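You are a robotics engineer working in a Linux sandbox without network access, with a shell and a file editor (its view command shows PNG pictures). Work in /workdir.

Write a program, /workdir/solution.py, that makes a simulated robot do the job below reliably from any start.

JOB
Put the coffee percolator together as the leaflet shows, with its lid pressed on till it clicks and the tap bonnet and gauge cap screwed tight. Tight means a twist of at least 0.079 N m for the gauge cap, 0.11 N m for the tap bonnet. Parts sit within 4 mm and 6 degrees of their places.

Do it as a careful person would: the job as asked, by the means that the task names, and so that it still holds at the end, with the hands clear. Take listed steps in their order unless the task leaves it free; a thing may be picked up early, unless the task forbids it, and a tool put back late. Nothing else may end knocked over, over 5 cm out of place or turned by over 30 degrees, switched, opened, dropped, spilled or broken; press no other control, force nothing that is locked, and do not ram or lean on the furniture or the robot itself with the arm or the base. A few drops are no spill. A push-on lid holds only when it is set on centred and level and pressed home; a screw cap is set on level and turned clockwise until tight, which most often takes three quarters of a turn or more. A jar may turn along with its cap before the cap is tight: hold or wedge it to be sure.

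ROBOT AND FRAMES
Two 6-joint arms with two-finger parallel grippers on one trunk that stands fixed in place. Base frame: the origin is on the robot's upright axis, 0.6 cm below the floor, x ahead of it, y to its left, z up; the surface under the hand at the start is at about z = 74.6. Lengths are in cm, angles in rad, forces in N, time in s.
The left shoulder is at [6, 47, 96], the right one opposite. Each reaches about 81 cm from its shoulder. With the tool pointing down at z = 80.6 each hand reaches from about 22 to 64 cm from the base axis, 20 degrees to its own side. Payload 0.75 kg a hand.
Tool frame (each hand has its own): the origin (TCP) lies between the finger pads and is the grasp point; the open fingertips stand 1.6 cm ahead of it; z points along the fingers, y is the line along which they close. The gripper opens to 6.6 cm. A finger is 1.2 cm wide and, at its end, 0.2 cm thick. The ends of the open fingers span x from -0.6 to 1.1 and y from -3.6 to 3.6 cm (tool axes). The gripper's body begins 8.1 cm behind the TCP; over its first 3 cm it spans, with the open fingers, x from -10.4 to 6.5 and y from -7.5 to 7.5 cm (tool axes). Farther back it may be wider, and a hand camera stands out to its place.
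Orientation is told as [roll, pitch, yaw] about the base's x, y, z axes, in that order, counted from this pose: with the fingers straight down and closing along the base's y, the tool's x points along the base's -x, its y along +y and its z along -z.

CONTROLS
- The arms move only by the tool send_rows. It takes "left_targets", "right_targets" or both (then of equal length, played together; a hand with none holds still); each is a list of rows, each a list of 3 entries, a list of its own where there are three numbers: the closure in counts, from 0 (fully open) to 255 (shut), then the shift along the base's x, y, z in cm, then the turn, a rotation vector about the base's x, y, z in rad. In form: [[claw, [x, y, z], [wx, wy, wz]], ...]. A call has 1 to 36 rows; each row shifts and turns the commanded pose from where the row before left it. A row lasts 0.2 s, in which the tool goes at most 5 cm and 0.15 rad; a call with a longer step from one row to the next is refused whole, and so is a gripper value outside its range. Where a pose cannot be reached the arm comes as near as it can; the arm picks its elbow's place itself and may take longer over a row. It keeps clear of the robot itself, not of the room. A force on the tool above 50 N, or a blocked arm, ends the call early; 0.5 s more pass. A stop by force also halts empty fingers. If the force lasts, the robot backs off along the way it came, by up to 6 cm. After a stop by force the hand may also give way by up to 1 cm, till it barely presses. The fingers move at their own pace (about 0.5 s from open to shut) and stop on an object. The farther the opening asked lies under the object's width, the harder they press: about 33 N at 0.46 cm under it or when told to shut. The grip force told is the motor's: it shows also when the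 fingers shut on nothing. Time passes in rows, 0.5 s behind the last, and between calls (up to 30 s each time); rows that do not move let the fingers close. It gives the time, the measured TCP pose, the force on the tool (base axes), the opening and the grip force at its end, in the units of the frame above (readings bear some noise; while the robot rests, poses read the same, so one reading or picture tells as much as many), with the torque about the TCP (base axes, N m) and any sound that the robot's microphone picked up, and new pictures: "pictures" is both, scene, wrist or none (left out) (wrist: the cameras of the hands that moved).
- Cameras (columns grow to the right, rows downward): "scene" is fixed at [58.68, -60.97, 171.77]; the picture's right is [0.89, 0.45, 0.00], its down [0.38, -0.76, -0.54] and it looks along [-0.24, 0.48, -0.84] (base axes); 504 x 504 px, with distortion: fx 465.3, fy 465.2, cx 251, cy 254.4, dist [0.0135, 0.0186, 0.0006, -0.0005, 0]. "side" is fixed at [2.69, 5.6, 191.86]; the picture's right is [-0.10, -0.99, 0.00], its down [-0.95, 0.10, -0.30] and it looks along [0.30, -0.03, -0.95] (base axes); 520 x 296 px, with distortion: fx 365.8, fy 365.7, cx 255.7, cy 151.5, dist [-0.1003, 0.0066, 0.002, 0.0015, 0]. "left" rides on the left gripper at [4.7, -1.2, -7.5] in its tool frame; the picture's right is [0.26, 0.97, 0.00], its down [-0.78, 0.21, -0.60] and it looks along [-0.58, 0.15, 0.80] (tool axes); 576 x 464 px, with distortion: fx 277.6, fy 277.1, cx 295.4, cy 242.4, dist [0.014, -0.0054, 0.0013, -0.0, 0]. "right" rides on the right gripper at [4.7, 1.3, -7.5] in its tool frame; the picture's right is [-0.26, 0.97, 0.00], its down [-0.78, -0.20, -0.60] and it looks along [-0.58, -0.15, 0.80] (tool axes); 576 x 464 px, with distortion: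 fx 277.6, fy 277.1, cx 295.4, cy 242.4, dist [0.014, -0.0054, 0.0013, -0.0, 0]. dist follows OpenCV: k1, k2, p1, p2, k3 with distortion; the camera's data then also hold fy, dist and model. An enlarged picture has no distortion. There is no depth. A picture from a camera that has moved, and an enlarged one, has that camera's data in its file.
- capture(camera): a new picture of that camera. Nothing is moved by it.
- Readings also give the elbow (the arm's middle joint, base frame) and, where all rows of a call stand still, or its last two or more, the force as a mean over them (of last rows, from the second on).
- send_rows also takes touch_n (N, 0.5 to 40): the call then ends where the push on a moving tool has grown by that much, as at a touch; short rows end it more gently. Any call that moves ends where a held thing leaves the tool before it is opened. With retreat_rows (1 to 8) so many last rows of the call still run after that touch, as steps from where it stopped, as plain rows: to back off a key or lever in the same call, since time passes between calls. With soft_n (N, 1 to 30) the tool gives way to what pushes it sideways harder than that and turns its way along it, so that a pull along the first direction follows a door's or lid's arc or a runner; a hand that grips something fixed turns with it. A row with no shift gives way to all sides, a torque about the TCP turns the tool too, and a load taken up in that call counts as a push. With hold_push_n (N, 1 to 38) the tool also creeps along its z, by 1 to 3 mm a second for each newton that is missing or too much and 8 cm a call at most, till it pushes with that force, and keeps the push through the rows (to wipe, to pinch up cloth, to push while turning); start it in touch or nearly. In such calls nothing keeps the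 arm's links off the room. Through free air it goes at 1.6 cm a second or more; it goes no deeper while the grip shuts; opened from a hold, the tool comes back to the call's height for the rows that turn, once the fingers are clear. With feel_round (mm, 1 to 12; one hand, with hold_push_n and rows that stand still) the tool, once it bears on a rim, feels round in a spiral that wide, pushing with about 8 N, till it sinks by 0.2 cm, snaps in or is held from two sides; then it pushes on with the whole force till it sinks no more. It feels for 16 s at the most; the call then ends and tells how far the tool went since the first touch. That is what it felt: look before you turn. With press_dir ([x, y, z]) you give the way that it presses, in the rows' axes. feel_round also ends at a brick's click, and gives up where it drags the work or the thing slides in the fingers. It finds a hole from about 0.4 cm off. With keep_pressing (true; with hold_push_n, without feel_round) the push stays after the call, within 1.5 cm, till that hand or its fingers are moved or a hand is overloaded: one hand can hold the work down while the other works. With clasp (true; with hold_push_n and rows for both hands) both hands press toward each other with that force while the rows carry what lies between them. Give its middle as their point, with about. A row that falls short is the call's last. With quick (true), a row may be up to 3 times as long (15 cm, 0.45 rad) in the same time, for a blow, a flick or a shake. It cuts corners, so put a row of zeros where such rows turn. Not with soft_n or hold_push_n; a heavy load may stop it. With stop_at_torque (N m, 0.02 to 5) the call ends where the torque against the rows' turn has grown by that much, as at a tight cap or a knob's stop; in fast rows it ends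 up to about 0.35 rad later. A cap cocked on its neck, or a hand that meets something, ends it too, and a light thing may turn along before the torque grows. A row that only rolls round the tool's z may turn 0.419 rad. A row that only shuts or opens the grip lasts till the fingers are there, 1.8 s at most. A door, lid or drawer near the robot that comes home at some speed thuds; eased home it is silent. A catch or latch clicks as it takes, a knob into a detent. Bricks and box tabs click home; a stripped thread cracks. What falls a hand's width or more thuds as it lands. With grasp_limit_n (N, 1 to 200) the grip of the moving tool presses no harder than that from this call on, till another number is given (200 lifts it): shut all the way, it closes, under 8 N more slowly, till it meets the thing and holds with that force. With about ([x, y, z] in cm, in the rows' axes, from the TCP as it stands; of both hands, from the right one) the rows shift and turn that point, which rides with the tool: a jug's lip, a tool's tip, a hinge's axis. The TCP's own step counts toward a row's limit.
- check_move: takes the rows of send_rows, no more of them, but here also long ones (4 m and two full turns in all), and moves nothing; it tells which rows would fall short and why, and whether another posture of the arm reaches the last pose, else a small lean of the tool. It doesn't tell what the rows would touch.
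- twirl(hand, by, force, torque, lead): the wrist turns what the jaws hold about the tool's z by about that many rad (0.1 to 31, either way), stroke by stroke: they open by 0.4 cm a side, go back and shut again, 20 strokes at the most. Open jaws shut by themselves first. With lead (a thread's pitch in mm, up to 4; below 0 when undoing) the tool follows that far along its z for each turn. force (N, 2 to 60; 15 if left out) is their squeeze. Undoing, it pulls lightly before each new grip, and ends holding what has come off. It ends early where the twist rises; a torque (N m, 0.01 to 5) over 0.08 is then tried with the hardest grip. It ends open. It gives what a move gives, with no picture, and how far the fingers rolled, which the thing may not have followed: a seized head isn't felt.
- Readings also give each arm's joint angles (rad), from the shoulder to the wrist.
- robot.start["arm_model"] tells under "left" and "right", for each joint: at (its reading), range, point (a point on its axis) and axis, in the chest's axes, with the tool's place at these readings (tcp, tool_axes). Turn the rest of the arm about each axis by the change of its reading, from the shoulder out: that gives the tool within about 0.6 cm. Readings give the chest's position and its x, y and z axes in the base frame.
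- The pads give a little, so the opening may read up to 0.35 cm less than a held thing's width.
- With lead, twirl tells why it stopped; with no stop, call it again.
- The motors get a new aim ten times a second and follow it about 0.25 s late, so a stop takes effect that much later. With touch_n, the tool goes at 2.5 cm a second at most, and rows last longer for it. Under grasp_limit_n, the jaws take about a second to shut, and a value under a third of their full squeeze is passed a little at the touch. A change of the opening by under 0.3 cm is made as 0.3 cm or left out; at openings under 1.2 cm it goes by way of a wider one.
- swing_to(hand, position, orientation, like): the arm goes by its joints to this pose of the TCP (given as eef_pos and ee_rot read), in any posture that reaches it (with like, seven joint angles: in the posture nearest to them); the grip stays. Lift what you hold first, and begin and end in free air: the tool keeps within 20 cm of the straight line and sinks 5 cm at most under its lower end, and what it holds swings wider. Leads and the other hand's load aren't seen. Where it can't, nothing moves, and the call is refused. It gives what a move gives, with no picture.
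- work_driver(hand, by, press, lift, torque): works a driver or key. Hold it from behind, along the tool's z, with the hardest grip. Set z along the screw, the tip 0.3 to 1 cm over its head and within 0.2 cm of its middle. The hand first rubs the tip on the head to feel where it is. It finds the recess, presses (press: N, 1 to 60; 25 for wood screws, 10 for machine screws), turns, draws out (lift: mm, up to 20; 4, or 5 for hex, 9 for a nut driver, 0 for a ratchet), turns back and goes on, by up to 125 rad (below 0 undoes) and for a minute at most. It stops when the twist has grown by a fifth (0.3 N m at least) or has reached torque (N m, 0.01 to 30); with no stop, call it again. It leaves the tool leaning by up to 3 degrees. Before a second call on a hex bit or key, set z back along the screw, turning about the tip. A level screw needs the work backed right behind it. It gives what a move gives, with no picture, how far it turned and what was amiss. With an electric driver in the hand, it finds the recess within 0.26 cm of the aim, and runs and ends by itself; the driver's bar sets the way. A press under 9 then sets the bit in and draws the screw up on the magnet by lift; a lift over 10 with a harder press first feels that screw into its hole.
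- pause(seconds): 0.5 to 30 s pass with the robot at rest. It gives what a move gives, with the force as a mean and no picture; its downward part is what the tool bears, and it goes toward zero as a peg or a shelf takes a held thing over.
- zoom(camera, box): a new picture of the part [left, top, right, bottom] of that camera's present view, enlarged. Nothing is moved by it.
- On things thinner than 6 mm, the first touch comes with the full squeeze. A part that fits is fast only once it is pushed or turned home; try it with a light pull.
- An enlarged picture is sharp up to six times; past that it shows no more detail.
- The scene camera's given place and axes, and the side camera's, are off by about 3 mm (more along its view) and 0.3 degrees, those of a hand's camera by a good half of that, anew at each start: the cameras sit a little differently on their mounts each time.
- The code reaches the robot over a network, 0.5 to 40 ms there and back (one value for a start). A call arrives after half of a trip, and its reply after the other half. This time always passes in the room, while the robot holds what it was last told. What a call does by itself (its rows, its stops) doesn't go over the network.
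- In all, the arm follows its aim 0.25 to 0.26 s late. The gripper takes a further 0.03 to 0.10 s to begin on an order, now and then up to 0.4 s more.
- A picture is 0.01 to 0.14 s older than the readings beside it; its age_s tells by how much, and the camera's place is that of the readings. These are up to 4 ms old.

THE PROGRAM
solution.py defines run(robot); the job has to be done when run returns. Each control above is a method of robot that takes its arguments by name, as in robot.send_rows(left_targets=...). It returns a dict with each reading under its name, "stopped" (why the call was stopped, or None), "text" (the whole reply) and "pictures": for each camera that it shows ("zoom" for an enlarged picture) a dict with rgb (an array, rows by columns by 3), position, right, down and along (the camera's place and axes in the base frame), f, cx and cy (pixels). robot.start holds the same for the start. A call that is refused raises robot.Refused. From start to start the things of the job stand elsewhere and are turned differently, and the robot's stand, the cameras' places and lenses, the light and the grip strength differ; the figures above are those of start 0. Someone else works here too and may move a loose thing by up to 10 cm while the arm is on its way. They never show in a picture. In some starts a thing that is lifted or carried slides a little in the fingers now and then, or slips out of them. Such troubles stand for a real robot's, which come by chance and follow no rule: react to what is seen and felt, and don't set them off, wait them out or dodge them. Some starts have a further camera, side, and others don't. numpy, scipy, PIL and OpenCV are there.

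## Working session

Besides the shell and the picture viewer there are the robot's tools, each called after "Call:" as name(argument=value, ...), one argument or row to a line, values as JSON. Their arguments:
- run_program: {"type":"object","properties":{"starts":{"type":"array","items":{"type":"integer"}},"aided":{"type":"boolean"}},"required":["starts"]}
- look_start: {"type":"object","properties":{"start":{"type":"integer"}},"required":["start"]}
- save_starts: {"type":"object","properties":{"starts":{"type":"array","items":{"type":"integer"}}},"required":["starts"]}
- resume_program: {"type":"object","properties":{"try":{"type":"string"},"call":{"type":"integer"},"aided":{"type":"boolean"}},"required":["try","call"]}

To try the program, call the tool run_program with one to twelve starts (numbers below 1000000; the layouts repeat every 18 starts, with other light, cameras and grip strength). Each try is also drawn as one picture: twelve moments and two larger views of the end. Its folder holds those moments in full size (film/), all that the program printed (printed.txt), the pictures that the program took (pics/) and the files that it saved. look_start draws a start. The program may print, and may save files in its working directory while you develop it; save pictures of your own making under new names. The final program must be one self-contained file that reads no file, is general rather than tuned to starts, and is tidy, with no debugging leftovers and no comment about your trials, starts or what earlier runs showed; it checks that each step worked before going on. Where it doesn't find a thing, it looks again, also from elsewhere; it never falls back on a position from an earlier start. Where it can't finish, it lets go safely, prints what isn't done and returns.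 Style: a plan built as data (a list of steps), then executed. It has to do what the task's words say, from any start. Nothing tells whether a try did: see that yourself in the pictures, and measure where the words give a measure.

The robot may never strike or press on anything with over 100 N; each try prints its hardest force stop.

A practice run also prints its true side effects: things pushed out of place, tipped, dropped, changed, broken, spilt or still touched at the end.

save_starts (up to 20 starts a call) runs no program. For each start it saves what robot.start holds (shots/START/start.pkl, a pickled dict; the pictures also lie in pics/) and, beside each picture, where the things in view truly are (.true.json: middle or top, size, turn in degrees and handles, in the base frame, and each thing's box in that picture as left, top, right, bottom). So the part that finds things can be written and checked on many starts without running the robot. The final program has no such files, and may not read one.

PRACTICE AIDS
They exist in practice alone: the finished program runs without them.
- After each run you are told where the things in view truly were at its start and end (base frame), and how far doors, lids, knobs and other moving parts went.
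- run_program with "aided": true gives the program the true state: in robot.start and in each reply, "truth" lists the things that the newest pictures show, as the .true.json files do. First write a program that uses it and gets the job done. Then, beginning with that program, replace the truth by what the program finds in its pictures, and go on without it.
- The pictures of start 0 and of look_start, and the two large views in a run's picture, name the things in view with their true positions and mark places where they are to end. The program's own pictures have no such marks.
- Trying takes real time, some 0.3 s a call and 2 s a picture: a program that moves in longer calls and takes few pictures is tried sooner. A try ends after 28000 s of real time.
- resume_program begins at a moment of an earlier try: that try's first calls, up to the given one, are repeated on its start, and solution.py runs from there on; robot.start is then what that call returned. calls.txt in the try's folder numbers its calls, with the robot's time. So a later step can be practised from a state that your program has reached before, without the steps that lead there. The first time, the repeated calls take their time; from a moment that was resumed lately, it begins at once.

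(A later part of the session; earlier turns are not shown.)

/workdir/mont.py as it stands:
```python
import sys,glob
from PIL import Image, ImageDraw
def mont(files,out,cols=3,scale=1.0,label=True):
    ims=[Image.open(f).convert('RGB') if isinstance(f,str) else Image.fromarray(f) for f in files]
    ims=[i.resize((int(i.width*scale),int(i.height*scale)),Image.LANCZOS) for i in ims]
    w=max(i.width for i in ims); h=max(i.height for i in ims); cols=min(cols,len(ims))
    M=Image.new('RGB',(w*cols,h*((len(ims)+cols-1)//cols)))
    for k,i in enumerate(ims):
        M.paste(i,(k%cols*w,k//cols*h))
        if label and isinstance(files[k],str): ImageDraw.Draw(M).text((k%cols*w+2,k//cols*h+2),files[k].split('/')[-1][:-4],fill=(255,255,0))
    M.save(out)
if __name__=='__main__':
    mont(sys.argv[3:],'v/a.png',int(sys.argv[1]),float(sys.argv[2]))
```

Call:
run_program(
  starts=[0,1,2,3],
  aided=true,
)

```text
start 0: the program ran to its end; ended at 1834 s after 841 calls; force stops 0; side effects: none; picture: runs/029_start0/film.png
truly, at the start (base frame, cm): percolator pot middle [49.8, -0.7, 84.6], turned -96.0 degrees; pump stem middle [35.6, 30.5, 81.4], turned -108.0 degrees; stem spring middle [29.3, 10.7, 75.7], turned 29.0 degrees; coffee basket middle [44.0, 19.8, 76.9], turned -177.0 degrees; water spreader middle [46.3, 34.0, 75.3], turned 74.0 degrees; gauge tube middle [48.0, -38.4, 80.3], turned -93.0 degrees; tap seal middle [38.3, -42.0, 75.7], turned 46.0 degrees; percolator lid middle [43.1, -22.9, 76.9], turned 88.0 degrees; gauge cap middle [43.0, -47.7, 75.7], turned 136.0 degrees; tap bonnet middle [33.1, -36.0, 76.4], turned -12.0 degrees; tube holder middle [48.0, -38.4, 76.1], turned -93.0 degrees; leaflet middle [62.1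, -37.5, 87.9], turned 88.0 degrees; leaflet middle [65.6, 36.4, 87.9], turned -92.0 degrees
truly, at the end (base frame, cm): percolator pot middle [36.9, -2.5, 84.6], turned -75.0 degrees; pump stem middle [42.0, -1.2, 87.4], turned 128.0 degrees; coffee basket middle [42.0, -1.1, 89.5], turned -58.0 degrees; water spreader middle [42.0, -1.2, 92.5], turned -74.0 degrees; gauge tube middle [30.3, -4.3, 87.8], turned 32.0 degrees; tap seal middle [25.1, -5.7, 83.4], turned -102.0 degrees; percolator lid middle [41.9, -1.2, 96.1], turned -21.0 degrees; gauge cap middle [30.3, -4.3, 92.3], turned -117.0 degrees; tap bonnet middle [25.0, -5.7, 85.3], turned -133.0 degrees; tube holder middle [48.2, -38.4, 76.1], turned -93.0 degrees

start 1: the program ran to its end; ended at 1172 s after 458 calls; force stops 0; side effects: none; picture: runs/029_start1/film.png
truly, at the start (base frame, cm): percolator pot middle [53.0, -0.1, 83.5], turned -98.0 degrees; pump stem middle [30.9, 33.9, 80.3], turned 62.0 degrees; stem spring middle [50.2, 33.0, 74.6], turned 103.0 degrees; coffee basket middle [41.7, 22.1, 75.8], turned -99.0 degrees; water spreader middle [39.6, 45.8, 74.2], turned -153.0 degrees; gauge tube middle [49.3, -40.3, 79.2], turned -97.0 degrees; tap seal middle [34.0, -40.5, 74.6], turned -123.0 degrees; percolator lid middle [39.8, -24.3, 75.8], turned 89.0 degrees; gauge cap middle [43.9, -49.5, 74.6], turned 82.0 degrees; tap bonnet middle [40.1, -41.2, 75.3], turned -23.0 degrees; tube holder middle [49.3, -40.3, 75.0], turned -97.0 degrees; leaflet middle [63.4, -37.9, 86.8], turned 89.0 degrees; leaflet middle [64.3, 36.2, 86.8], turned -90.0 degrees; brass cross middle [74.6, -11.9, 76.6], turned 89.0 degrees
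truly, at the end (base frame, cm): percolator pot middle [36.9, 0.8, 83.5], turned -80.0 degrees; pump stem middle [42.0, 1.7, 86.3], turned 144.0 degrees; coffee basket middle [42.1, 1.7, 88.5], turned -119.0 degrees; water spreader middle [42.0, 1.6, 91.4], turned 3.0 degrees; gauge tube middle [49.3, -40.3, 79.2], turned -97.0 degrees; tap seal middle [24.8, -1.4, 82.5], turned 172.0 degrees; percolator lid middle [42.0, 1.7, 95.0], turned -5.0 degrees; gauge cap middle [43.9, -49.5, 74.6], turned 82.0 degrees; tap bonnet middle [40.1, -41.2, 75.3], turned -23.0 degrees; tube holder middle [49.3, -40.3, 75.0], turned -97.0 degrees
truly, parts that move: stand mixer head turns from 0 (shut) to 50 (open) degrees: -0 at the start, -0 to -0 on the way, -0 at the end
FAILED at step 7

start 2: the program ran to its end; ended at 718 s after 221 calls; force stops 4, the hardest at 56 N; side effects: none; picture: runs/029_start2/film.png
truly, at the start (base frame, cm): percolator pot middle [49.1, -5.3, 84.1], turned 86.0 degrees; pump stem middle [28.7, 19.0, 80.9], turned 144.0 degrees; stem spring middle [31.3, 7.2, 75.2], turned -128.0 degrees; coffee basket middle [39.9, 13.3, 76.4], turned -93.0 degrees; water spreader middle [35.7, 36.8, 74.8], turned 31.0 degrees; gauge tube middle [41.5, -43.8, 79.8], turned -93.0 degrees; tap seal middle [26.1, 7.0, 75.2], turned 140.0 degrees; percolator lid middle [33.9, -29.5, 76.4], turned 91.0 degrees; gauge cap middle [34.0, -45.6, 75.2], turned -57.0 degrees; tap bonnet middle [33.8, -52.5, 75.9], turned 180.0 degrees; leaflet middle [56.1, -41.1, 87.4], turned 89.0 degrees; tube holder middle [41.5, -43.8, 75.6], turned -93.0 degrees; leaflet middle [57.7, 32.9, 87.4], turned -91.0 degrees; brass cross middle [67.1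, -15.0, 77.2], turned 89.0 degrees
truly, at the end (base frame, cm): percolator pot middle [39.8, -10.2, 84.1], turned 37.0 degrees; pump stem middle [36.8, -6.1, 86.9], turned 39.0 degrees; stem spring middle [31.3, 7.2, 75.2], turned -128.0 degrees; coffee basket middle [39.9, 13.3, 76.4], turned -93.0 degrees; water spreader middle [35.7, 36.8, 74.8], turned 31.0 degrees; gauge tube middle [41.5, -43.8, 79.8], turned -93.0 degrees; tap seal middle [26.1, 7.0, 75.2], turned 140.0 degrees; percolator lid middle [33.9, -29.5, 76.4], turned 91.0 degrees; gauge cap middle [34.0, -45.6, 75.2], turned -57.0 degrees; tap bonnet middle [33.8, -52.5, 75.9], turned 180.0 degrees; tube holder middle [41.5, -43.8, 75.6], turned -93.0 degrees; leaflet middle [56.1, -41.1, 87.4], turned 89.0 degrees; stand mixer cord middle [38.5, 87.3, 92.9]; leaflet middle [57.7, 32.9, 87.4], turned -91.0 degrees
FAILED at step 2

start 3: the program ran to its end; ended at 1731 s after 675 calls; force stops 0; side effects: none; picture: runs/029_start3/film.png
truly, at the start (base frame, cm): percolator pot middle [53.0, -0.1, 84.8], turned -92.0 degrees; pump stem middle [34.0, 33.2, 81.6], turned -170.0 degrees; stem spring middle [35.2, 22.6, 75.9], turned 110.0 degrees; coffee basket middle [45.3, 23.0, 77.1], turned -66.0 degrees; water spreader middle [41.1, 45.1, 75.5], turned -15.0 degrees; gauge tube middle [45.3, -40.6, 80.5], turned -105.0 degrees; tap seal middle [42.5, -46.9, 75.9], turned 112.0 degrees; percolator lid middle [42.7, -24.3, 77.1], turned 87.0 degrees; gauge cap middle [33.0, -39.6, 75.9], turned 97.0 degrees; tap bonnet middle [28.9, -27.6, 76.6], turned -128.0 degrees; tube holder middle [45.3, -40.6, 76.3], turned -105.0 degrees; leaflet middle [61.7,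 -38.7, 88.1], turned 87.0 degrees
truly, at the end (base frame, cm): percolator pot middle [36.5, 0.4, 84.8], turned -90.0 degrees; pump stem middle [41.7, 0.4, 87.6], turned -91.0 degrees; stem spring middle [41.8, 0.3, 86.4], turned -129.0 degrees; coffee basket middle [41.8, 0.4, 89.8], turned 39.0 degrees; water spreader middle [41.8, 0.3, 92.7], turned 140.0 degrees; gauge tube middle [40.8, -35.6, 75.4], turned 117.0 degrees; percolator lid middle [41.7, 0.4, 96.3], turned -122.0 degrees; gauge cap middle [33.0, -39.6, 75.9], turned 97.0 degrees; tap bonnet middle [24.2, 0.5, 85.5], turned -150.0 degrees; tube holder middle [45.5, -40.7, 76.3], turned -105.0 degrees
FAILED at step 8
```

```bash
cd /workdir; ./s 'Trouble|Error|SEAT'
```

```text
--- runs/029_start0 #836 step 10 take t #841 end 
 #85 SEAT pump stem [0.17 -0.04 0. ] 0.9 true (([-0. , 0.12, 6.05]), 0)
 #140 SEAT stem spring [0.18 0.01 0.08] 0.9 true (([-0.12, 0.03, 10.58]), 0)
 #194 SEAT coffee basket [0.02 -0.01 0.05] 0.8 true (([-0.1 , 0.13, 12.75]), 0)
 #247 SEAT water spreader [-0.01 -0.08 -0.04] 0.8 true (([-0. , 0.12, 17.2 ]), 0)
#267  press the lid on till it clicks: stopped in row 6 (right hand): the held thing left the tool; the commanded pose is now the measured one
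 #295 SEAT lid None None true (([6.61, 19.89, 0. ]), 0)
#348  press the lid on till it clicks: the lid can't be put down the way it sits in the fingers
 #389 SEAT lid None None true (([6.47, 19.6 , 0. ]), 0)
 #458 SEAT lid [-0.16 -0.03 -0.02] 0.9 true (([-0.02, 0.02, 19.2 ]), 0)
 #507 SEAT tap seal [0.02 0.06 -0.11] 1.1 true (([17.43, -0.11, 8. ]), 1)
#589  screw the tap bonnet tight: the tap bonnet doesn't show on its neck
 #618 SEAT tap bonnet [0.11 -0.12 0.29] 0.6 true (([17.41, -0.1 , 8.55]), 0)
 #684 SEAT tap bonnet [0.09 -0.09 -0.31] 0.8 true (([17.47, 0.05, 8.15]), 0)
 #735 SEAT gauge tube [0.16 0.01 0.06] 0.8 true (([11.88, -0. , 8. ]), 0)
 #836 SEAT gauge cap [-0.07 0.01 -0.01] 0.3 true (([11.97, 0.03, 16.65]), 0)
--- runs/029_start1 #389 step 7 screw t #458 end 
#31  stand the pump stem in the well: the pot is no longer where it was seen
 #118 SEAT pump stem [0.09 0.02 -0.05] 0.6 true (([-0.05, -0. , 6.05]), 0)
#159  slide the spring onto the stem: the left arm finds no clear way
 #189 SEAT stem spring [0.22 -0.21 -0.02] 0.3 true (([-0.15, 0.02, 10.57]), 0)
 #242 SEAT coffee basket [-0.1 0.11 0. ] 0.5 true (([-0.07, -0.1 , 12.75]), 0)
 #291 SEAT water spreader [0.1 -0.14 0.01] 0.4 true (([-0.03, 0.1 , 17.2 ]), 0)
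 #340 SEAT lid [-0.01 -0.02 -0.01] 0.7 true (([-0.05, -0. , 19.2 ]), 0)
 #389 SEAT tap seal [0.02 -0.01 -0.22] 1.0 true (([17.43, 0.07, 7.9 ]), 1)
#389  screw the tap bonnet tight: no hand can take the tap bonnet the way it lies
#410  screw the tap bonnet tight: no hand can take the tap bonnet the way it lies
#426  screw the tap bonnet tight: no hand can take the tap bonnet the way it lies
#442  screw the tap bonnet tight: no hand can take the tap bonnet the way it lies
#458  screw the tap bonnet tight: no hand can take the tap bonnet the way it lies
--- runs/029_start2 #83 step 2 slide th #221 end 
 #83 SEAT pump stem [0.03 -0.06 -0. ] 0.1 true (([0.05, -0.02, 6.05]), 0)
#91  slide the spring onto the stem: stopped in row 3 (right hand): the force on the tool passed its limit at 52 N (the readings are from after the st
#119  slide the spring onto the stem: stopped in row 4 (right hand): the arm was blocked (hand on something outside); the commanded pose is now the me
#146  slide the spring onto the stem: stopped in row 4 (right hand): the force on the tool passed its limit at 53 N (the readings are from after the s
#180  slide the spring onto the stem: stopped in row 3 (right hand): the force on the tool passed its limit at 56 N (the readings are from after the s
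#215  slide the spring onto the stem: stopped in row 4 (right hand): the force on the tool passed its limit at 56 N (the readings are from after the s
--- runs/029_start3 #547 step 8 slide t #675 end 
#54  stand the pump stem in the well: stopped in row 8 (left hand): the held thing left the tool; the commanded pose is now the measured one
 #126 SEAT pump stem [-0.05 -0.04 -0.04] 0.1 true (([0.01, 0.04, 6.05]), 0)
 #175 SEAT stem spring [-0.03 0.02 0.13] 0.3 true (([0.02, 0.14, 10.58]), 0)
 #232 SEAT coffee basket [0.09 -0.05 0.01] 0.4 true (([-0.08, 0.15, 12.75]), 0)
 #279 SEAT water spreader [-0. 0.06 0.04] 0.3 true (([0.01, 0.04, 17.2 ]), 0)
 #332 SEAT lid [-0.03 0.06 0.03] 0.3 true (([0.01, 0.04, 19.2 ]), 0)
 #383 SEAT tap seal [0.03 0.09 -0.09] 0.4 true (([17.39, -0.08, 8. ]), 0)
 #497 SEAT tap bonnet None None true (([17.53, 0.1 , 8.15]), 0)
#497  screw the tap bonnet tight: the tap bonnet doesn't sit in its place
 #526 SEAT tap bonnet [-0. 0.06 -0.01] 0.5 true (([17.53, 0.1 , 8.15]), 0)
 #547 SEAT tap bonnet [-0.01 -0.02 0. ] 0.9 true (([17.43, -0.1 , 8.15]), 0)
#567  slide the gauge tube into its sockets: stopped in row 10 (right hand): the held thing left the tool; the commanded pose is now the measured one
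 #595 SEAT gauge tube None None true (([-1.53, 40.63, 0.6 ]), 90)
#595  slide the gauge tube into its sockets: no hand can take the gauge tube the way it lies
 #621 SEAT gauge tube None None true (([-1.53, 40.63, 0.6 ]), 90)
#621  slide the gauge tube into its sockets: no hand can take the gauge tube the way it lies
 #647 SEAT gauge tube None None true (([-1.53, 40.63, 0.6 ]), 90)
#647  slide the gauge tube into its sockets: no hand can take the gauge tube the way it lies
 #673 SEAT gauge tube None None true (([-1.53, 40.63, 0.6 ]), 90)
#673  slide the gauge tube into its sockets: no hand can take the gauge tube the way it lies
```

```bash
cd /workdir && wc -l parts/*.py exp/*.py && cat mk.py && cat ed.py && cat s && cat o && cat off.py
```

```text
   103 parts/a_geometry.py
   227 parts/b_arm.py
   160 parts/c_view.py
   192 parts/d_shapes.py
    83 parts/d_things.py
   128 parts/e_fitting.py
   133 parts/e_search.py
   202 parts/f_planning.py
   128 parts/g_shop.py
   428 parts/h_skills.py
    51 parts/i_plan.py
     1 exp/cmd.py
    48 exp/dev.py
    37 exp/e4.py
    10 exp/e5.py
    34 exp/e6.py
    15 exp/e7.py
     7 exp/e8.py
     3 exp/e9.py
    97 exp/trace.py
  2087 total
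#!/usr/bin/env python3
"""mk.py [run call] [exp files] [K=V]"""
import sys,glob,base64
a=sys.argv[1:]; s=''.join(open(f).read() for f in sorted(glob.glob('parts/*.py')))
if a!=['final']:
    s+=open('exp/dev.py').read()+open('exp/trace.py').read()
    if a and '_start' in a[0]:
        s+='\nSTATE=%r\nBASE=%s\n'%(base64.b64encode(open(f'runs/{a[0]}/state_{a[1]}.pkl','rb').read()),a[1]); a=a[2:]
    for x in a: s+='\n'+(x if '=' in x else open('exp/%s.py'%x).read())+'\n'
open('solution.py','w').write(s); compile(s,'solution.py','exec')
def sub(p,*pairs):
    p='/workdir/'+(p if '/' in p else 'parts/'+p); s=open(p).read()
    for a,b in zip(pairs[::2],pairs[1::2]):
        assert s.count(a)==1,(s.count(a),a); s=s.replace(a,b)
    open(p,'w').write(s)
def func(p,name,new):
    """replace a top-level def/class or a method"""
    import re
    p='/workdir/'+(p if '/' in p else 'parts/'+p); s=open(p).read()
    m=re.search(r'^( *)(def|class) %s\b'%name,s,re.M); assert m,name
    e=re.compile(r'\n+(?= {0,%d}[^ \n])'%len(m.group(1))).search(s,m.end()); end=e.start() if e else len(s.rstrip('\n'))
    new=new.strip('\n')
    open(p,'w').write(s[:m.start()]+new+s[end:] if new else s[:m.start()]+(s[e.end():] if e else ''))
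#!/bin/bash
# s [pattern] : newest batch, lines that match
n=$(ls runs | tail -1 | cut -c1-3); n=${N:-$n}
for d in $(ls -dv runs/${n}_*); do echo "--- $d $(grep '^== ' $d/out.txt | tail -2 | cut -c4-22 | tr '\n' ' ')"; awk -v p="${1:-Trouble|Error}" '/#[0-9]+ /{match($0,/#[0-9]+/); c=substr($0,RSTART,RLENGTH)} $0~p{print (($0~/#[0-9]/)?"":c), $0}' $d/out.txt | tr -s ' ' | sed 's/percolator //g; s/\[ /[/g; s/array//; s/Trouble while trying to//' | cut -c1-${W:-150}; done
#!/bin/bash
# o RUN_startS from to [pattern to drop]
awk -v a=$2 -v b=$3 '/#[0-9]+ /{match($0,/#[0-9]+/); c=substr($0,RSTART+1,RLENGTH-1)+0} c>=a&&c<=b' runs/$1/out.txt | grep -v "${4:-fit take_hold\|fit check_load}" | tr -s ' ' | sed 's/percolator //; s/ turn \[ *-\?0\. *-\?0\. *-\?0\. *\]//; s/\[ /[/g; s/ T .*in pot//' | cut -c1-170
import glob,sys
import os
os.system("rm -f v/a.png")
from mont import mont
for f in sorted(glob.glob('/workdir/parts/*.py'))+['/workdir/exp/dev.py']: exec(compile(open(f).read(),f,'exec'))
def load(run):
    L=pickle.load(open(f'runs/{run}/log.pkl','rb')); S=L[0][2]; arms=[Arm(s,S) for s in SIDES]; V=[]; T={}
    for n,(name,k,r) in enumerate(L):
        if 'left_eef_pos' in r:
            for a in arms: a.read(r)
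        for a in arms:
            key='zoom' if name=='zoom' and k['camera']==a.side else a.side
            if key in r['pictures']: V.append(View(a,r['pictures'][key])); V[-1].n=n
        for t in r.get('truth',[]): T.setdefault(t['name']+('' if t['name']!='leaflet' else 'LR'[t['centre'][1]<0]),t)
    return arms,V,T
def calibrated(run,upto=1e9):
    f=f'v/c_{run}_{upto}.pkl'; arms,V,T=load(run)
    if os.path.exists(f):
        for a,d in zip(arms,pickle.load(open(f,'rb'))): a.__dict__.update(d)
    else:
        print('met',calibrate(arms,[v for v in V if 0<v.n<upto and abs(v.centre[0]-V[0].centre[0])<.01])); pickle.dump([a.__dict__ for a in arms],open(f,'wb'))
    for v in V: v.place()
    return arms,V,T
def show_cal(arms):
    for a in arms: print(a.side,a.offsets/DEG,'mount',a.mount[:3,3],rotvec(a.mount[:3,:3]@a.told_mount[:3,:3].T)/DEG,'foot',carry(a.foot,a.shoulder[None])[0]-a.shoulder,rotvec(a.foot[:3,:3])/DEG)
def dims(make,d,pose,views,leeway,sd=.3,reaches=(.2,.15,.12,.1,.08,.06,.05,.04,.03,.02,.02,.015,.015),others=(),fixed=()):
    keys=[k for k in d if k not in fixed]; d=dict(d); th=lambda dd,p:Thing(Shape('x',make(**dd)),p)
    g=globals(); mc=g['mark_count']; g['mark_count']=lambda l:40
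    for reach in reaches:
        t=th(d,pose); pivot,moves=leeway.moves(t); J=[];r=[];c=[]
        for s in sightings(t,views,others,pivot,moves):
            w=max(reach*s.scale,.8); o,cl=s.nearest_edges(w); fl=[(s.view.project(th({**d,k:d[k]+1e-6},pose).outline(s.view.eye)[0][s.seen])[0]-s.pixels)*1e6*sd for k in keys]
            J.append(np.sum(np.concatenate([s.flow,fl])*s.normals,-1)/w); r.append(o/w); c.append(cl*s.weights)
        J=np.concatenate(J,1);r=np.concatenate(r);c=np.concatenate(c); x=np.zeros(len(J))
        for _ in range(4):
            w=c/(1+(r-x@J)**2)**2; H=J*w@J.T+np.eye(len(J)); x=np.linalg.solve(H,J@(w*r))
        pose=moved(t,pivot,x[:len(moves)]@moves).pose
        for k,v in zip(keys,x[len(moves):]): d[k]+=v*sd
    e=np.sqrt(np.diag(np.linalg.inv(H)))[len(moves):]*sd
    print('share %.2f'%(w.sum()/len(w)),pose[:3,3],' '.join(f'{k}={d[k]:.3f}'+'?'*int(s>.04) for k,s in zip(keys,e))); g['mark_count']=mc
    return th(d,pose)
import io
def state(run,n):
    G=globals()
    class U_(pickle.Unpickler):
        def persistent_load(s,k): return None if k=='@robot' else G[k]
    return U_(open(f'runs/{run}/state_{n}.pkl','rb')).load()
def views_of(run,shop,base=0):
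    L=pickle.load(open(f'runs/{run}/log.pkl','rb')); V={}
    for a in shop.arms: a.load=None
    for n,(name,k,r) in enumerate(L):
        if 'left_eef_pos' in r:
            for a in shop.arms: a.read(r)
        for a in shop.arms:
            key='zoom' if name=='zoom' and k['camera']==a.side else a.side
            if key in r['pictures']: V[n+base]=View(a,r['pictures'][key])
    return V
```

```bash
cd /workdir && cat parts/a_geometry.py parts/b_arm.py
```

```text
"""Puts the coffee percolator together in the order of its leaflet.

Lengths are in cm, angles in rad, forces in N.  A pose is a 4 x 4 matrix in the base frame.
"""
import math
from dataclasses import dataclass, field, replace

import cv2
import numpy as np
from scipy import ndimage
from scipy.sparse import coo_matrix, csgraph
from scipy.spatial import cKDTree
from scipy.spatial.transform import Rotation


class Trouble(Exception):
    """An attempt has not worked; the message tells what was seen or felt."""


# --------------------------------------------------------------------------- geometry

X, Y, Z = np.eye(3)
DEG = math.pi / 180
FINGERS_DOWN = np.diag([-1.0, 1.0, -1.0])


def norm(v):
    return np.linalg.norm(v, axis=-1)


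def unit(v):
    v = np.asarray(v, float)
    return v / np.maximum(norm(v), 1e-12)[..., None]


def rot(vector):
    return Rotation.from_rotvec(vector).as_matrix()


def rotvec(matrix):
    return Rotation.from_matrix(matrix).as_rotvec()


def about(axis, angle):
    """Rotation matrices by the given angles about one unit axis."""
    k, angle = hat(axis), np.asarray(angle, float)[..., None, None]
    return np.eye(3) + np.sin(angle) * k + (1 - np.cos(angle)) * (k @ k)


def hat(v):
    m = np.zeros(v.shape[:-1] + (3, 3))
    m[..., 2, 1], m[..., 0, 2], m[..., 1, 0] = v[..., 0], v[..., 1], v[..., 2]
    return m - np.swapaxes(m, -1, -2)


def turn_onto(a, b):
    """The smallest rotation that takes the unit vector a to b."""
    cross = np.cross(a, b)
    return rot(unit(cross) * math.atan2(norm(cross), a @ b))


def angle_between(a, b):
    return np.arccos(np.clip(np.sum(a * b, axis=-1), -1, 1))


def heading(angle):
    return np.stack([np.cos(angle), np.sin(angle), np.zeros_like(angle)], -1)


def bearing(v):
    return np.arctan2(v[..., 1], v[..., 0])


def wrap(angle):
    return (angle + math.pi) % math.tau - math.pi


def frame(place=(0, 0, 0), axes=np.eye(3)):
    place = np.asarray(place, float)
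    pose = np.zeros(np.broadcast_shapes(place.shape[:-1], axes.shape[:-2]) + (4, 4))
    pose[..., :3, :3], pose[..., :3, 3], pose[..., 3, 3] = axes, place, 1
    return pose


def inverse(pose):
    back = np.swapaxes(pose[..., :3, :3], -1, -2)
    return frame(-(back @ pose[..., :3, 3:])[..., 0], back)


def carry(pose, points):
    """Points (n x 3) given in the frame of a pose, or of many poses, in the outer frame."""
    return points @ np.swapaxes(pose[..., :3, :3], -1, -2) + pose[..., None, :3, 3]


def shifted(pose, by):
    return frame(by) @ pose


def between(start, end, shares):
    """Poses on the straight way from one pose to another."""
    shares = np.asarray(shares, float)[:, None]
    turn = rotvec(end[:3, :3] @ start[:3, :3].T)
    return frame(start[:3, 3] + shares * (end[:3, 3] - start[:3, 3]), rot(shares * turn) @ start[:3, :3])


# --------------------------------------------------------------------------- arms

SIDES = ("left", "right")
OPEN = 6.59
JOINT_LOW = np.array([-2.0, -1.5, 0.58, -2.6, 0.2, -2.95])
JOINT_HIGH = np.array([2.0, 1.17, 2.75, 2.6, 2.1, 2.95])
DEAD_BAND = np.array([0.0055, 0.012, 0.007, 0.001, 0.001, 0.002])
STIFFNESS = np.array([150, 150, 320, 35, 35, 35])  # N m / rad
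MAX_ROWS = 36


class Arm:
    """Kinematics of one arm.

    Its true joint angles are the motors' plus offsets, and its foot sits a little askew; both are calibrated.
    The motors trail their command by the arm's sag, and by the slack that friction or a push takes up.
    """

    def __init__(self, side, start):
        model = start["arm_model"][side]
        points = np.array(model["point"])
        self.side = side
        self.shoulder = points[1] + np.round(start["chest position"], 1)
        self.upper, self.fore = norm(points[3] - points[1]), norm(points[5] - points[3])
        self.hand = norm(model["tcp"] - points[5])
        self.crank = angle_between(unit(points[3] - points[1]), unit(points[5] - points[3]))
        self.crank = model["at"][3] - self.crank
        self.offsets, self.foot = np.zeros(6), frame()
        self.slack = np.zeros(6)
        self.claw, self.load = 0, None
        self.lens = {name: start["pictures"][side][name] for name in ("f", "cx", "cy")}
        self.picture_size = np.array(start["pictures"][side]["rgb"].shape[1::-1])
        self.read(start)
        self.command = self.told_angles(frame(start[f"{side}_eef_pos"] + 0.8 * Z, FINGERS_DOWN))
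        self.mount = self.told_mount = inverse(self.told_pose(self.motors)) @ camera_pose(start["pictures"][side])

    def read(self, reply):
        value = lambda name: reply[f"{self.side}_{name}"]
        axes = Rotation.from_euler("xyz", value("ee_rot")).as_matrix() @ FINGERS_DOWN
        self.motors = self.told_angles(frame(value("eef_pos"), axes))
        self.force = np.array(reply.get(f"{self.side}_mean force", value("wrist_force")))
        self.torque = np.array(value("ft_torque"))
        self.twist = -self.torque @ axes[:, 2]
        self.opening, self.squeeze = value("gripper_width"), value("finger_force")

    @property
    def joints(self):
        return self.motors + self.offsets

    @property
    def pose(self):
        return self.forward(self.joints)

    def elbow(self, q):
        lean = q[..., 1, None] + self.crank
        return self.shoulder + self.upper * (heading(q[..., 0]) * np.sin(lean) + Z * np.cos(lean))

    def forward(self, q):
        return self.foot @ self.told_pose(q)

    def solve(self, pose):
        return self.told_angles(inverse(self.foot) @ pose)

    def told_pose(self, q):
        fore = about(Z, q[..., 0]) @ about(Y, q[..., 1] + q[..., 2])
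        axes = fore @ about(Z, q[..., 3]) @ about(Y, q[..., 4]) @ about(Z, q[..., 5])
        return frame(self.elbow(q) + self.fore * fore[..., 2] + self.hand * axes[..., 2], axes)

    def told_angles(self, pose):
        wrist = pose[..., :3, 3] - self.hand * pose[..., :3, 2] - self.shoulder
        a, b = self.upper, self.fore
        bend = np.arccos(np.clip((norm(wrist) ** 2 - a * a - b * b) / (2 * a * b), -1, 1))
        lean = np.arctan2(norm(wrist[..., :2]), wrist[..., 2]) - np.arctan2(b * np.sin(bend), a + b * np.cos(bend))
        m = about(Y, -lean - bend) @ about(Z, -bearing(wrist)) @ pose[..., :3, :3]
        return np.stack([bearing(wrist), lean - self.crank, bend + self.crank,
                         np.arctan2(m[..., 1, 2], m[..., 0, 2]), np.arccos(np.clip(m[..., 2, 2], -1, 1)),
                         np.arctan2(m[..., 2, 1], -m[..., 2, 0])], -1)

    def margin(self, q):
        """How far true joint angles keep inside the joints' working ranges."""
        motors = q - self.offsets
        return np.minimum(motors - JOINT_LOW, JOINT_HIGH - motors).min(-1)

    def nudged(self, q, point, shifts):
        """Joint angles with which the wrist alone shifts a point of the tool frame sideways."""
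        places = carry(self.forward(q + 1e-3 * np.eye(7, 6)[[3, 4, 6]]), point[None])[:, 0, :2]
        levers = 1e3 * (places[:2] - places[2])
        return q + shifts[..., :2] @ levers.T @ np.linalg.inv(levers @ levers.T + 4 * np.eye(2)) @ np.eye(6)[3:5]

    def leaning(self, point, force):
        """The lead of the motors' aims with which a point of the tool frame pushes with a force."""
        places = carry(self.forward(self.joints + 1e-3 * np.eye(7, 6)), point[None])[:, 0]
        return 10 * (places[:6] - places[6]) @ force / STIFFNESS

    def trimmed(self, goal, point):
        """Joint angles for a goal; stiff joints that would hardly move stay put, and the wrist makes up for them."""
        q = self.solve(goal)
        q[:3] = np.where(np.abs(q - self.joints) < 0.004, self.joints, q)[:3]
        return self.nudged(q, point, (carry(goal, point[None]) - carry(self.forward(q), point[None]))[0])

    def set_opening(self, opening):
        self.claw = int(round(255 * (1 - np.clip(opening / OPEN, 0, 1))))

    def changes(self, path):
        """The changes of command that lead through true joint angles, and the lead at their end.

        The command runs ahead of each joint by the dead band of its friction.
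        """
        aims, last, lead = [], self.joints, np.clip(self.slack, -DEAD_BAND, DEAD_BAND)
        for q in path:
            step = q - last
            moving = np.abs(step) > 0.002
            lead, last = np.where(moving, np.sign(step) * DEAD_BAND, lead), np.where(moving, q, last)
            aims.append(q + lead)
        return aims - self.joints - self.slack, lead

    def rows(self, changes, rest):
        """Rows that change the command by these angles, followed by so many that stand still."""
        poses = self.told_pose(self.command + np.r_[np.zeros((1, 6)), changes])
        shifts = np.diff(poses[:, :3, 3], axis=0)
        turns = rotvec(poses[1:, :3, :3] @ np.swapaxes(poses[:-1, :3, :3], 1, 2))
        return [[self.claw, s.tolist(), t.tolist()] for s, t in zip(shifts, turns)] + [[self.claw, [0] * 3, [0] * 3]] * rest

    def count_rows(self, start, end, pace):
        poses = self.forward(np.linspace(start, end, 9))
        shift = norm(np.diff(poses[:, :3, 3], axis=0)).max()
        turn = norm(rotvec(poses[1:, :3, :3] @ np.swapaxes(poses[:-1, :3, :3], 1, 2))).max()
        return 1 + int(max(8 * shift / pace, 8 * turn / 0.1, np.abs(end - start).max() / 0.14))


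def camera_pose(picture):
    axes = np.array([picture["right"], picture["down"], picture["along"]]).T
    return frame(picture["position"], Rotation.from_matrix(axes).as_matrix())


class Body:
    """Both arms, moved by way of the robot's controls."""

    def __init__(self, robot):
        self.robot = robot
        self.arms = [Arm(side, robot.start) for side in SIDES]

    def call(self, control, **arguments):
        reply = getattr(self.robot, control)(**arguments)
        for arm in self.arms:
            arm.read(reply)
        return reply

    def send(self, changes, rest, **options):
        """Changes the commands of arms row by row."""
        aims = {arm: arm.motors + arm.slack + angles[-1] for arm, angles in changes.items()}
        rows = {f"{arm.side}_targets": arm.rows(angles, rest) for arm, angles in changes.items()}
        reply = self.call("send_rows", **rows, **options)
        for arm, angles in changes.items():
            if reply["stopped"] or f"{arm.side} hand out of reach" in reply["text"]:
                arm.command, arm.slack = arm.motors, np.zeros(6)
            else:
                arm.command, arm.slack = arm.command + angles[-1], aims[arm] - arm.motors
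        if reply["stopped"] and not ("stop_at_torque" in options and "torque" in reply["stopped"]):
            raise Trouble(reply["stopped"])
        return reply

    def play(self, paths, rest=0, touching=False, **options):
        """Moves arms through equally long lists of true joint angles, one row for each.

        In free air, what a joint lags beyond its dead band is sag, which later moves make up for.
        """
        length = len(next(iter(paths.values())))
        for first in range(0, length, MAX_ROWS - rest):
            changes, leads, before = {}, {}, {arm: arm.motors for arm in paths}
            for arm, path in paths.items():
                changes[arm], leads[arm] = arm.changes(path[first:first + MAX_ROWS - rest])
            reply = self.send(changes, rest, **options)
            for arm, lead in () if touching else leads.items():
                sliding = (arm.motors - before[arm]) * lead > 0.004 * DEAD_BAND
                arm.slack = np.clip(arm.slack + 0.7 * sliding * (lead - arm.slack), -DEAD_BAND, DEAD_BAND)
        return reply

    def glide(self, arm, goal, pace=1.5, **options):
        """Moves the tool along a straight line."""
        start = arm.pose
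        turn = norm(rotvec(goal[:3, :3] @ start[:3, :3].T))
        count = 1 + int(max(norm(goal[:3, 3] - start[:3, 3]) / pace, turn / 0.09))
        return self.play({arm: arm.solve(between(start, goal, np.arange(1, count + 1) / count))}, **options)

    def settle(self, arm, goal, point, tolerance):
        """Corrects until a point of the tool frame is where the goal has it, and returns by how much it is off.

        Every move ends with some scatter, so a correction goes only part of the way.
        """
        for share in (1, 0.8, 0.6, 0.5, 0.5, 0.5, 0.5, 0.5):
            self.glide(arm, arm.forward(arm.joints + share * (arm.trimmed(goal, point) - arm.joints)), pace=0.6, rest=2)
            miss = (carry(arm.pose, point[None]) - carry(goal, point[None]))[0]
            if norm(miss[:2]) < tolerance and abs(miss[2]) < tolerance + 0.1:
                break
        return miss

    def urge(self, arm, changes, **options):
        """Adds to the motors' command row by row, so that a push that the arm gives is kept."""
        return self.send({arm: changes}, 3, **options)

    def push(self, arm, point, force):
        """Adds so much to the downward push at a point of the tool frame."""
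        return self.urge(arm, np.linspace(0, arm.leaning(point, -force * Z), 4 + int(abs(force) / 3))[1:])

    def roll(self, arm, angle, **options):
        """Turns the last joint alone, keeping any push; returns whether a torque has stopped it."""
        calls = 1 + int(abs(angle) / 3.2)
        changes = np.linspace(0, np.eye(6)[5] * angle / calls, 2 + int(abs(angle) / calls / 0.1))[1:]
        return any(self.urge(arm, changes, **options)["stopped"] for _ in range(calls))

    def stir(self, arm, point, radius):
        """Leads a point of the tool frame round by the wrist, in a spiral that widens and narrows again."""
        shares = np.linspace(0, 1, 33)
        shifts = radius * np.sin(math.pi * shares[:, None] ** 1.5) * heading(4.5 * math.tau * shares)
        return self.urge(arm, arm.nudged(arm.joints, point, shifts) - arm.joints)

    def swing(self, goals, pace=3.0, **options):
        """Moves one arm or both straight through joint space."""
        count = max(arm.count_rows(arm.joints, q, pace) for arm, q in goals.items())
        return self.play({arm: np.linspace(arm.joints, q, count + 1)[1:] for arm, q in goals.items()}, **options)

    def grip(self, arm, opening, **options):
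        arm.set_opening(opening)
        return self.play({arm: [arm.joints]}, rest=3, touching=True, **options)
```

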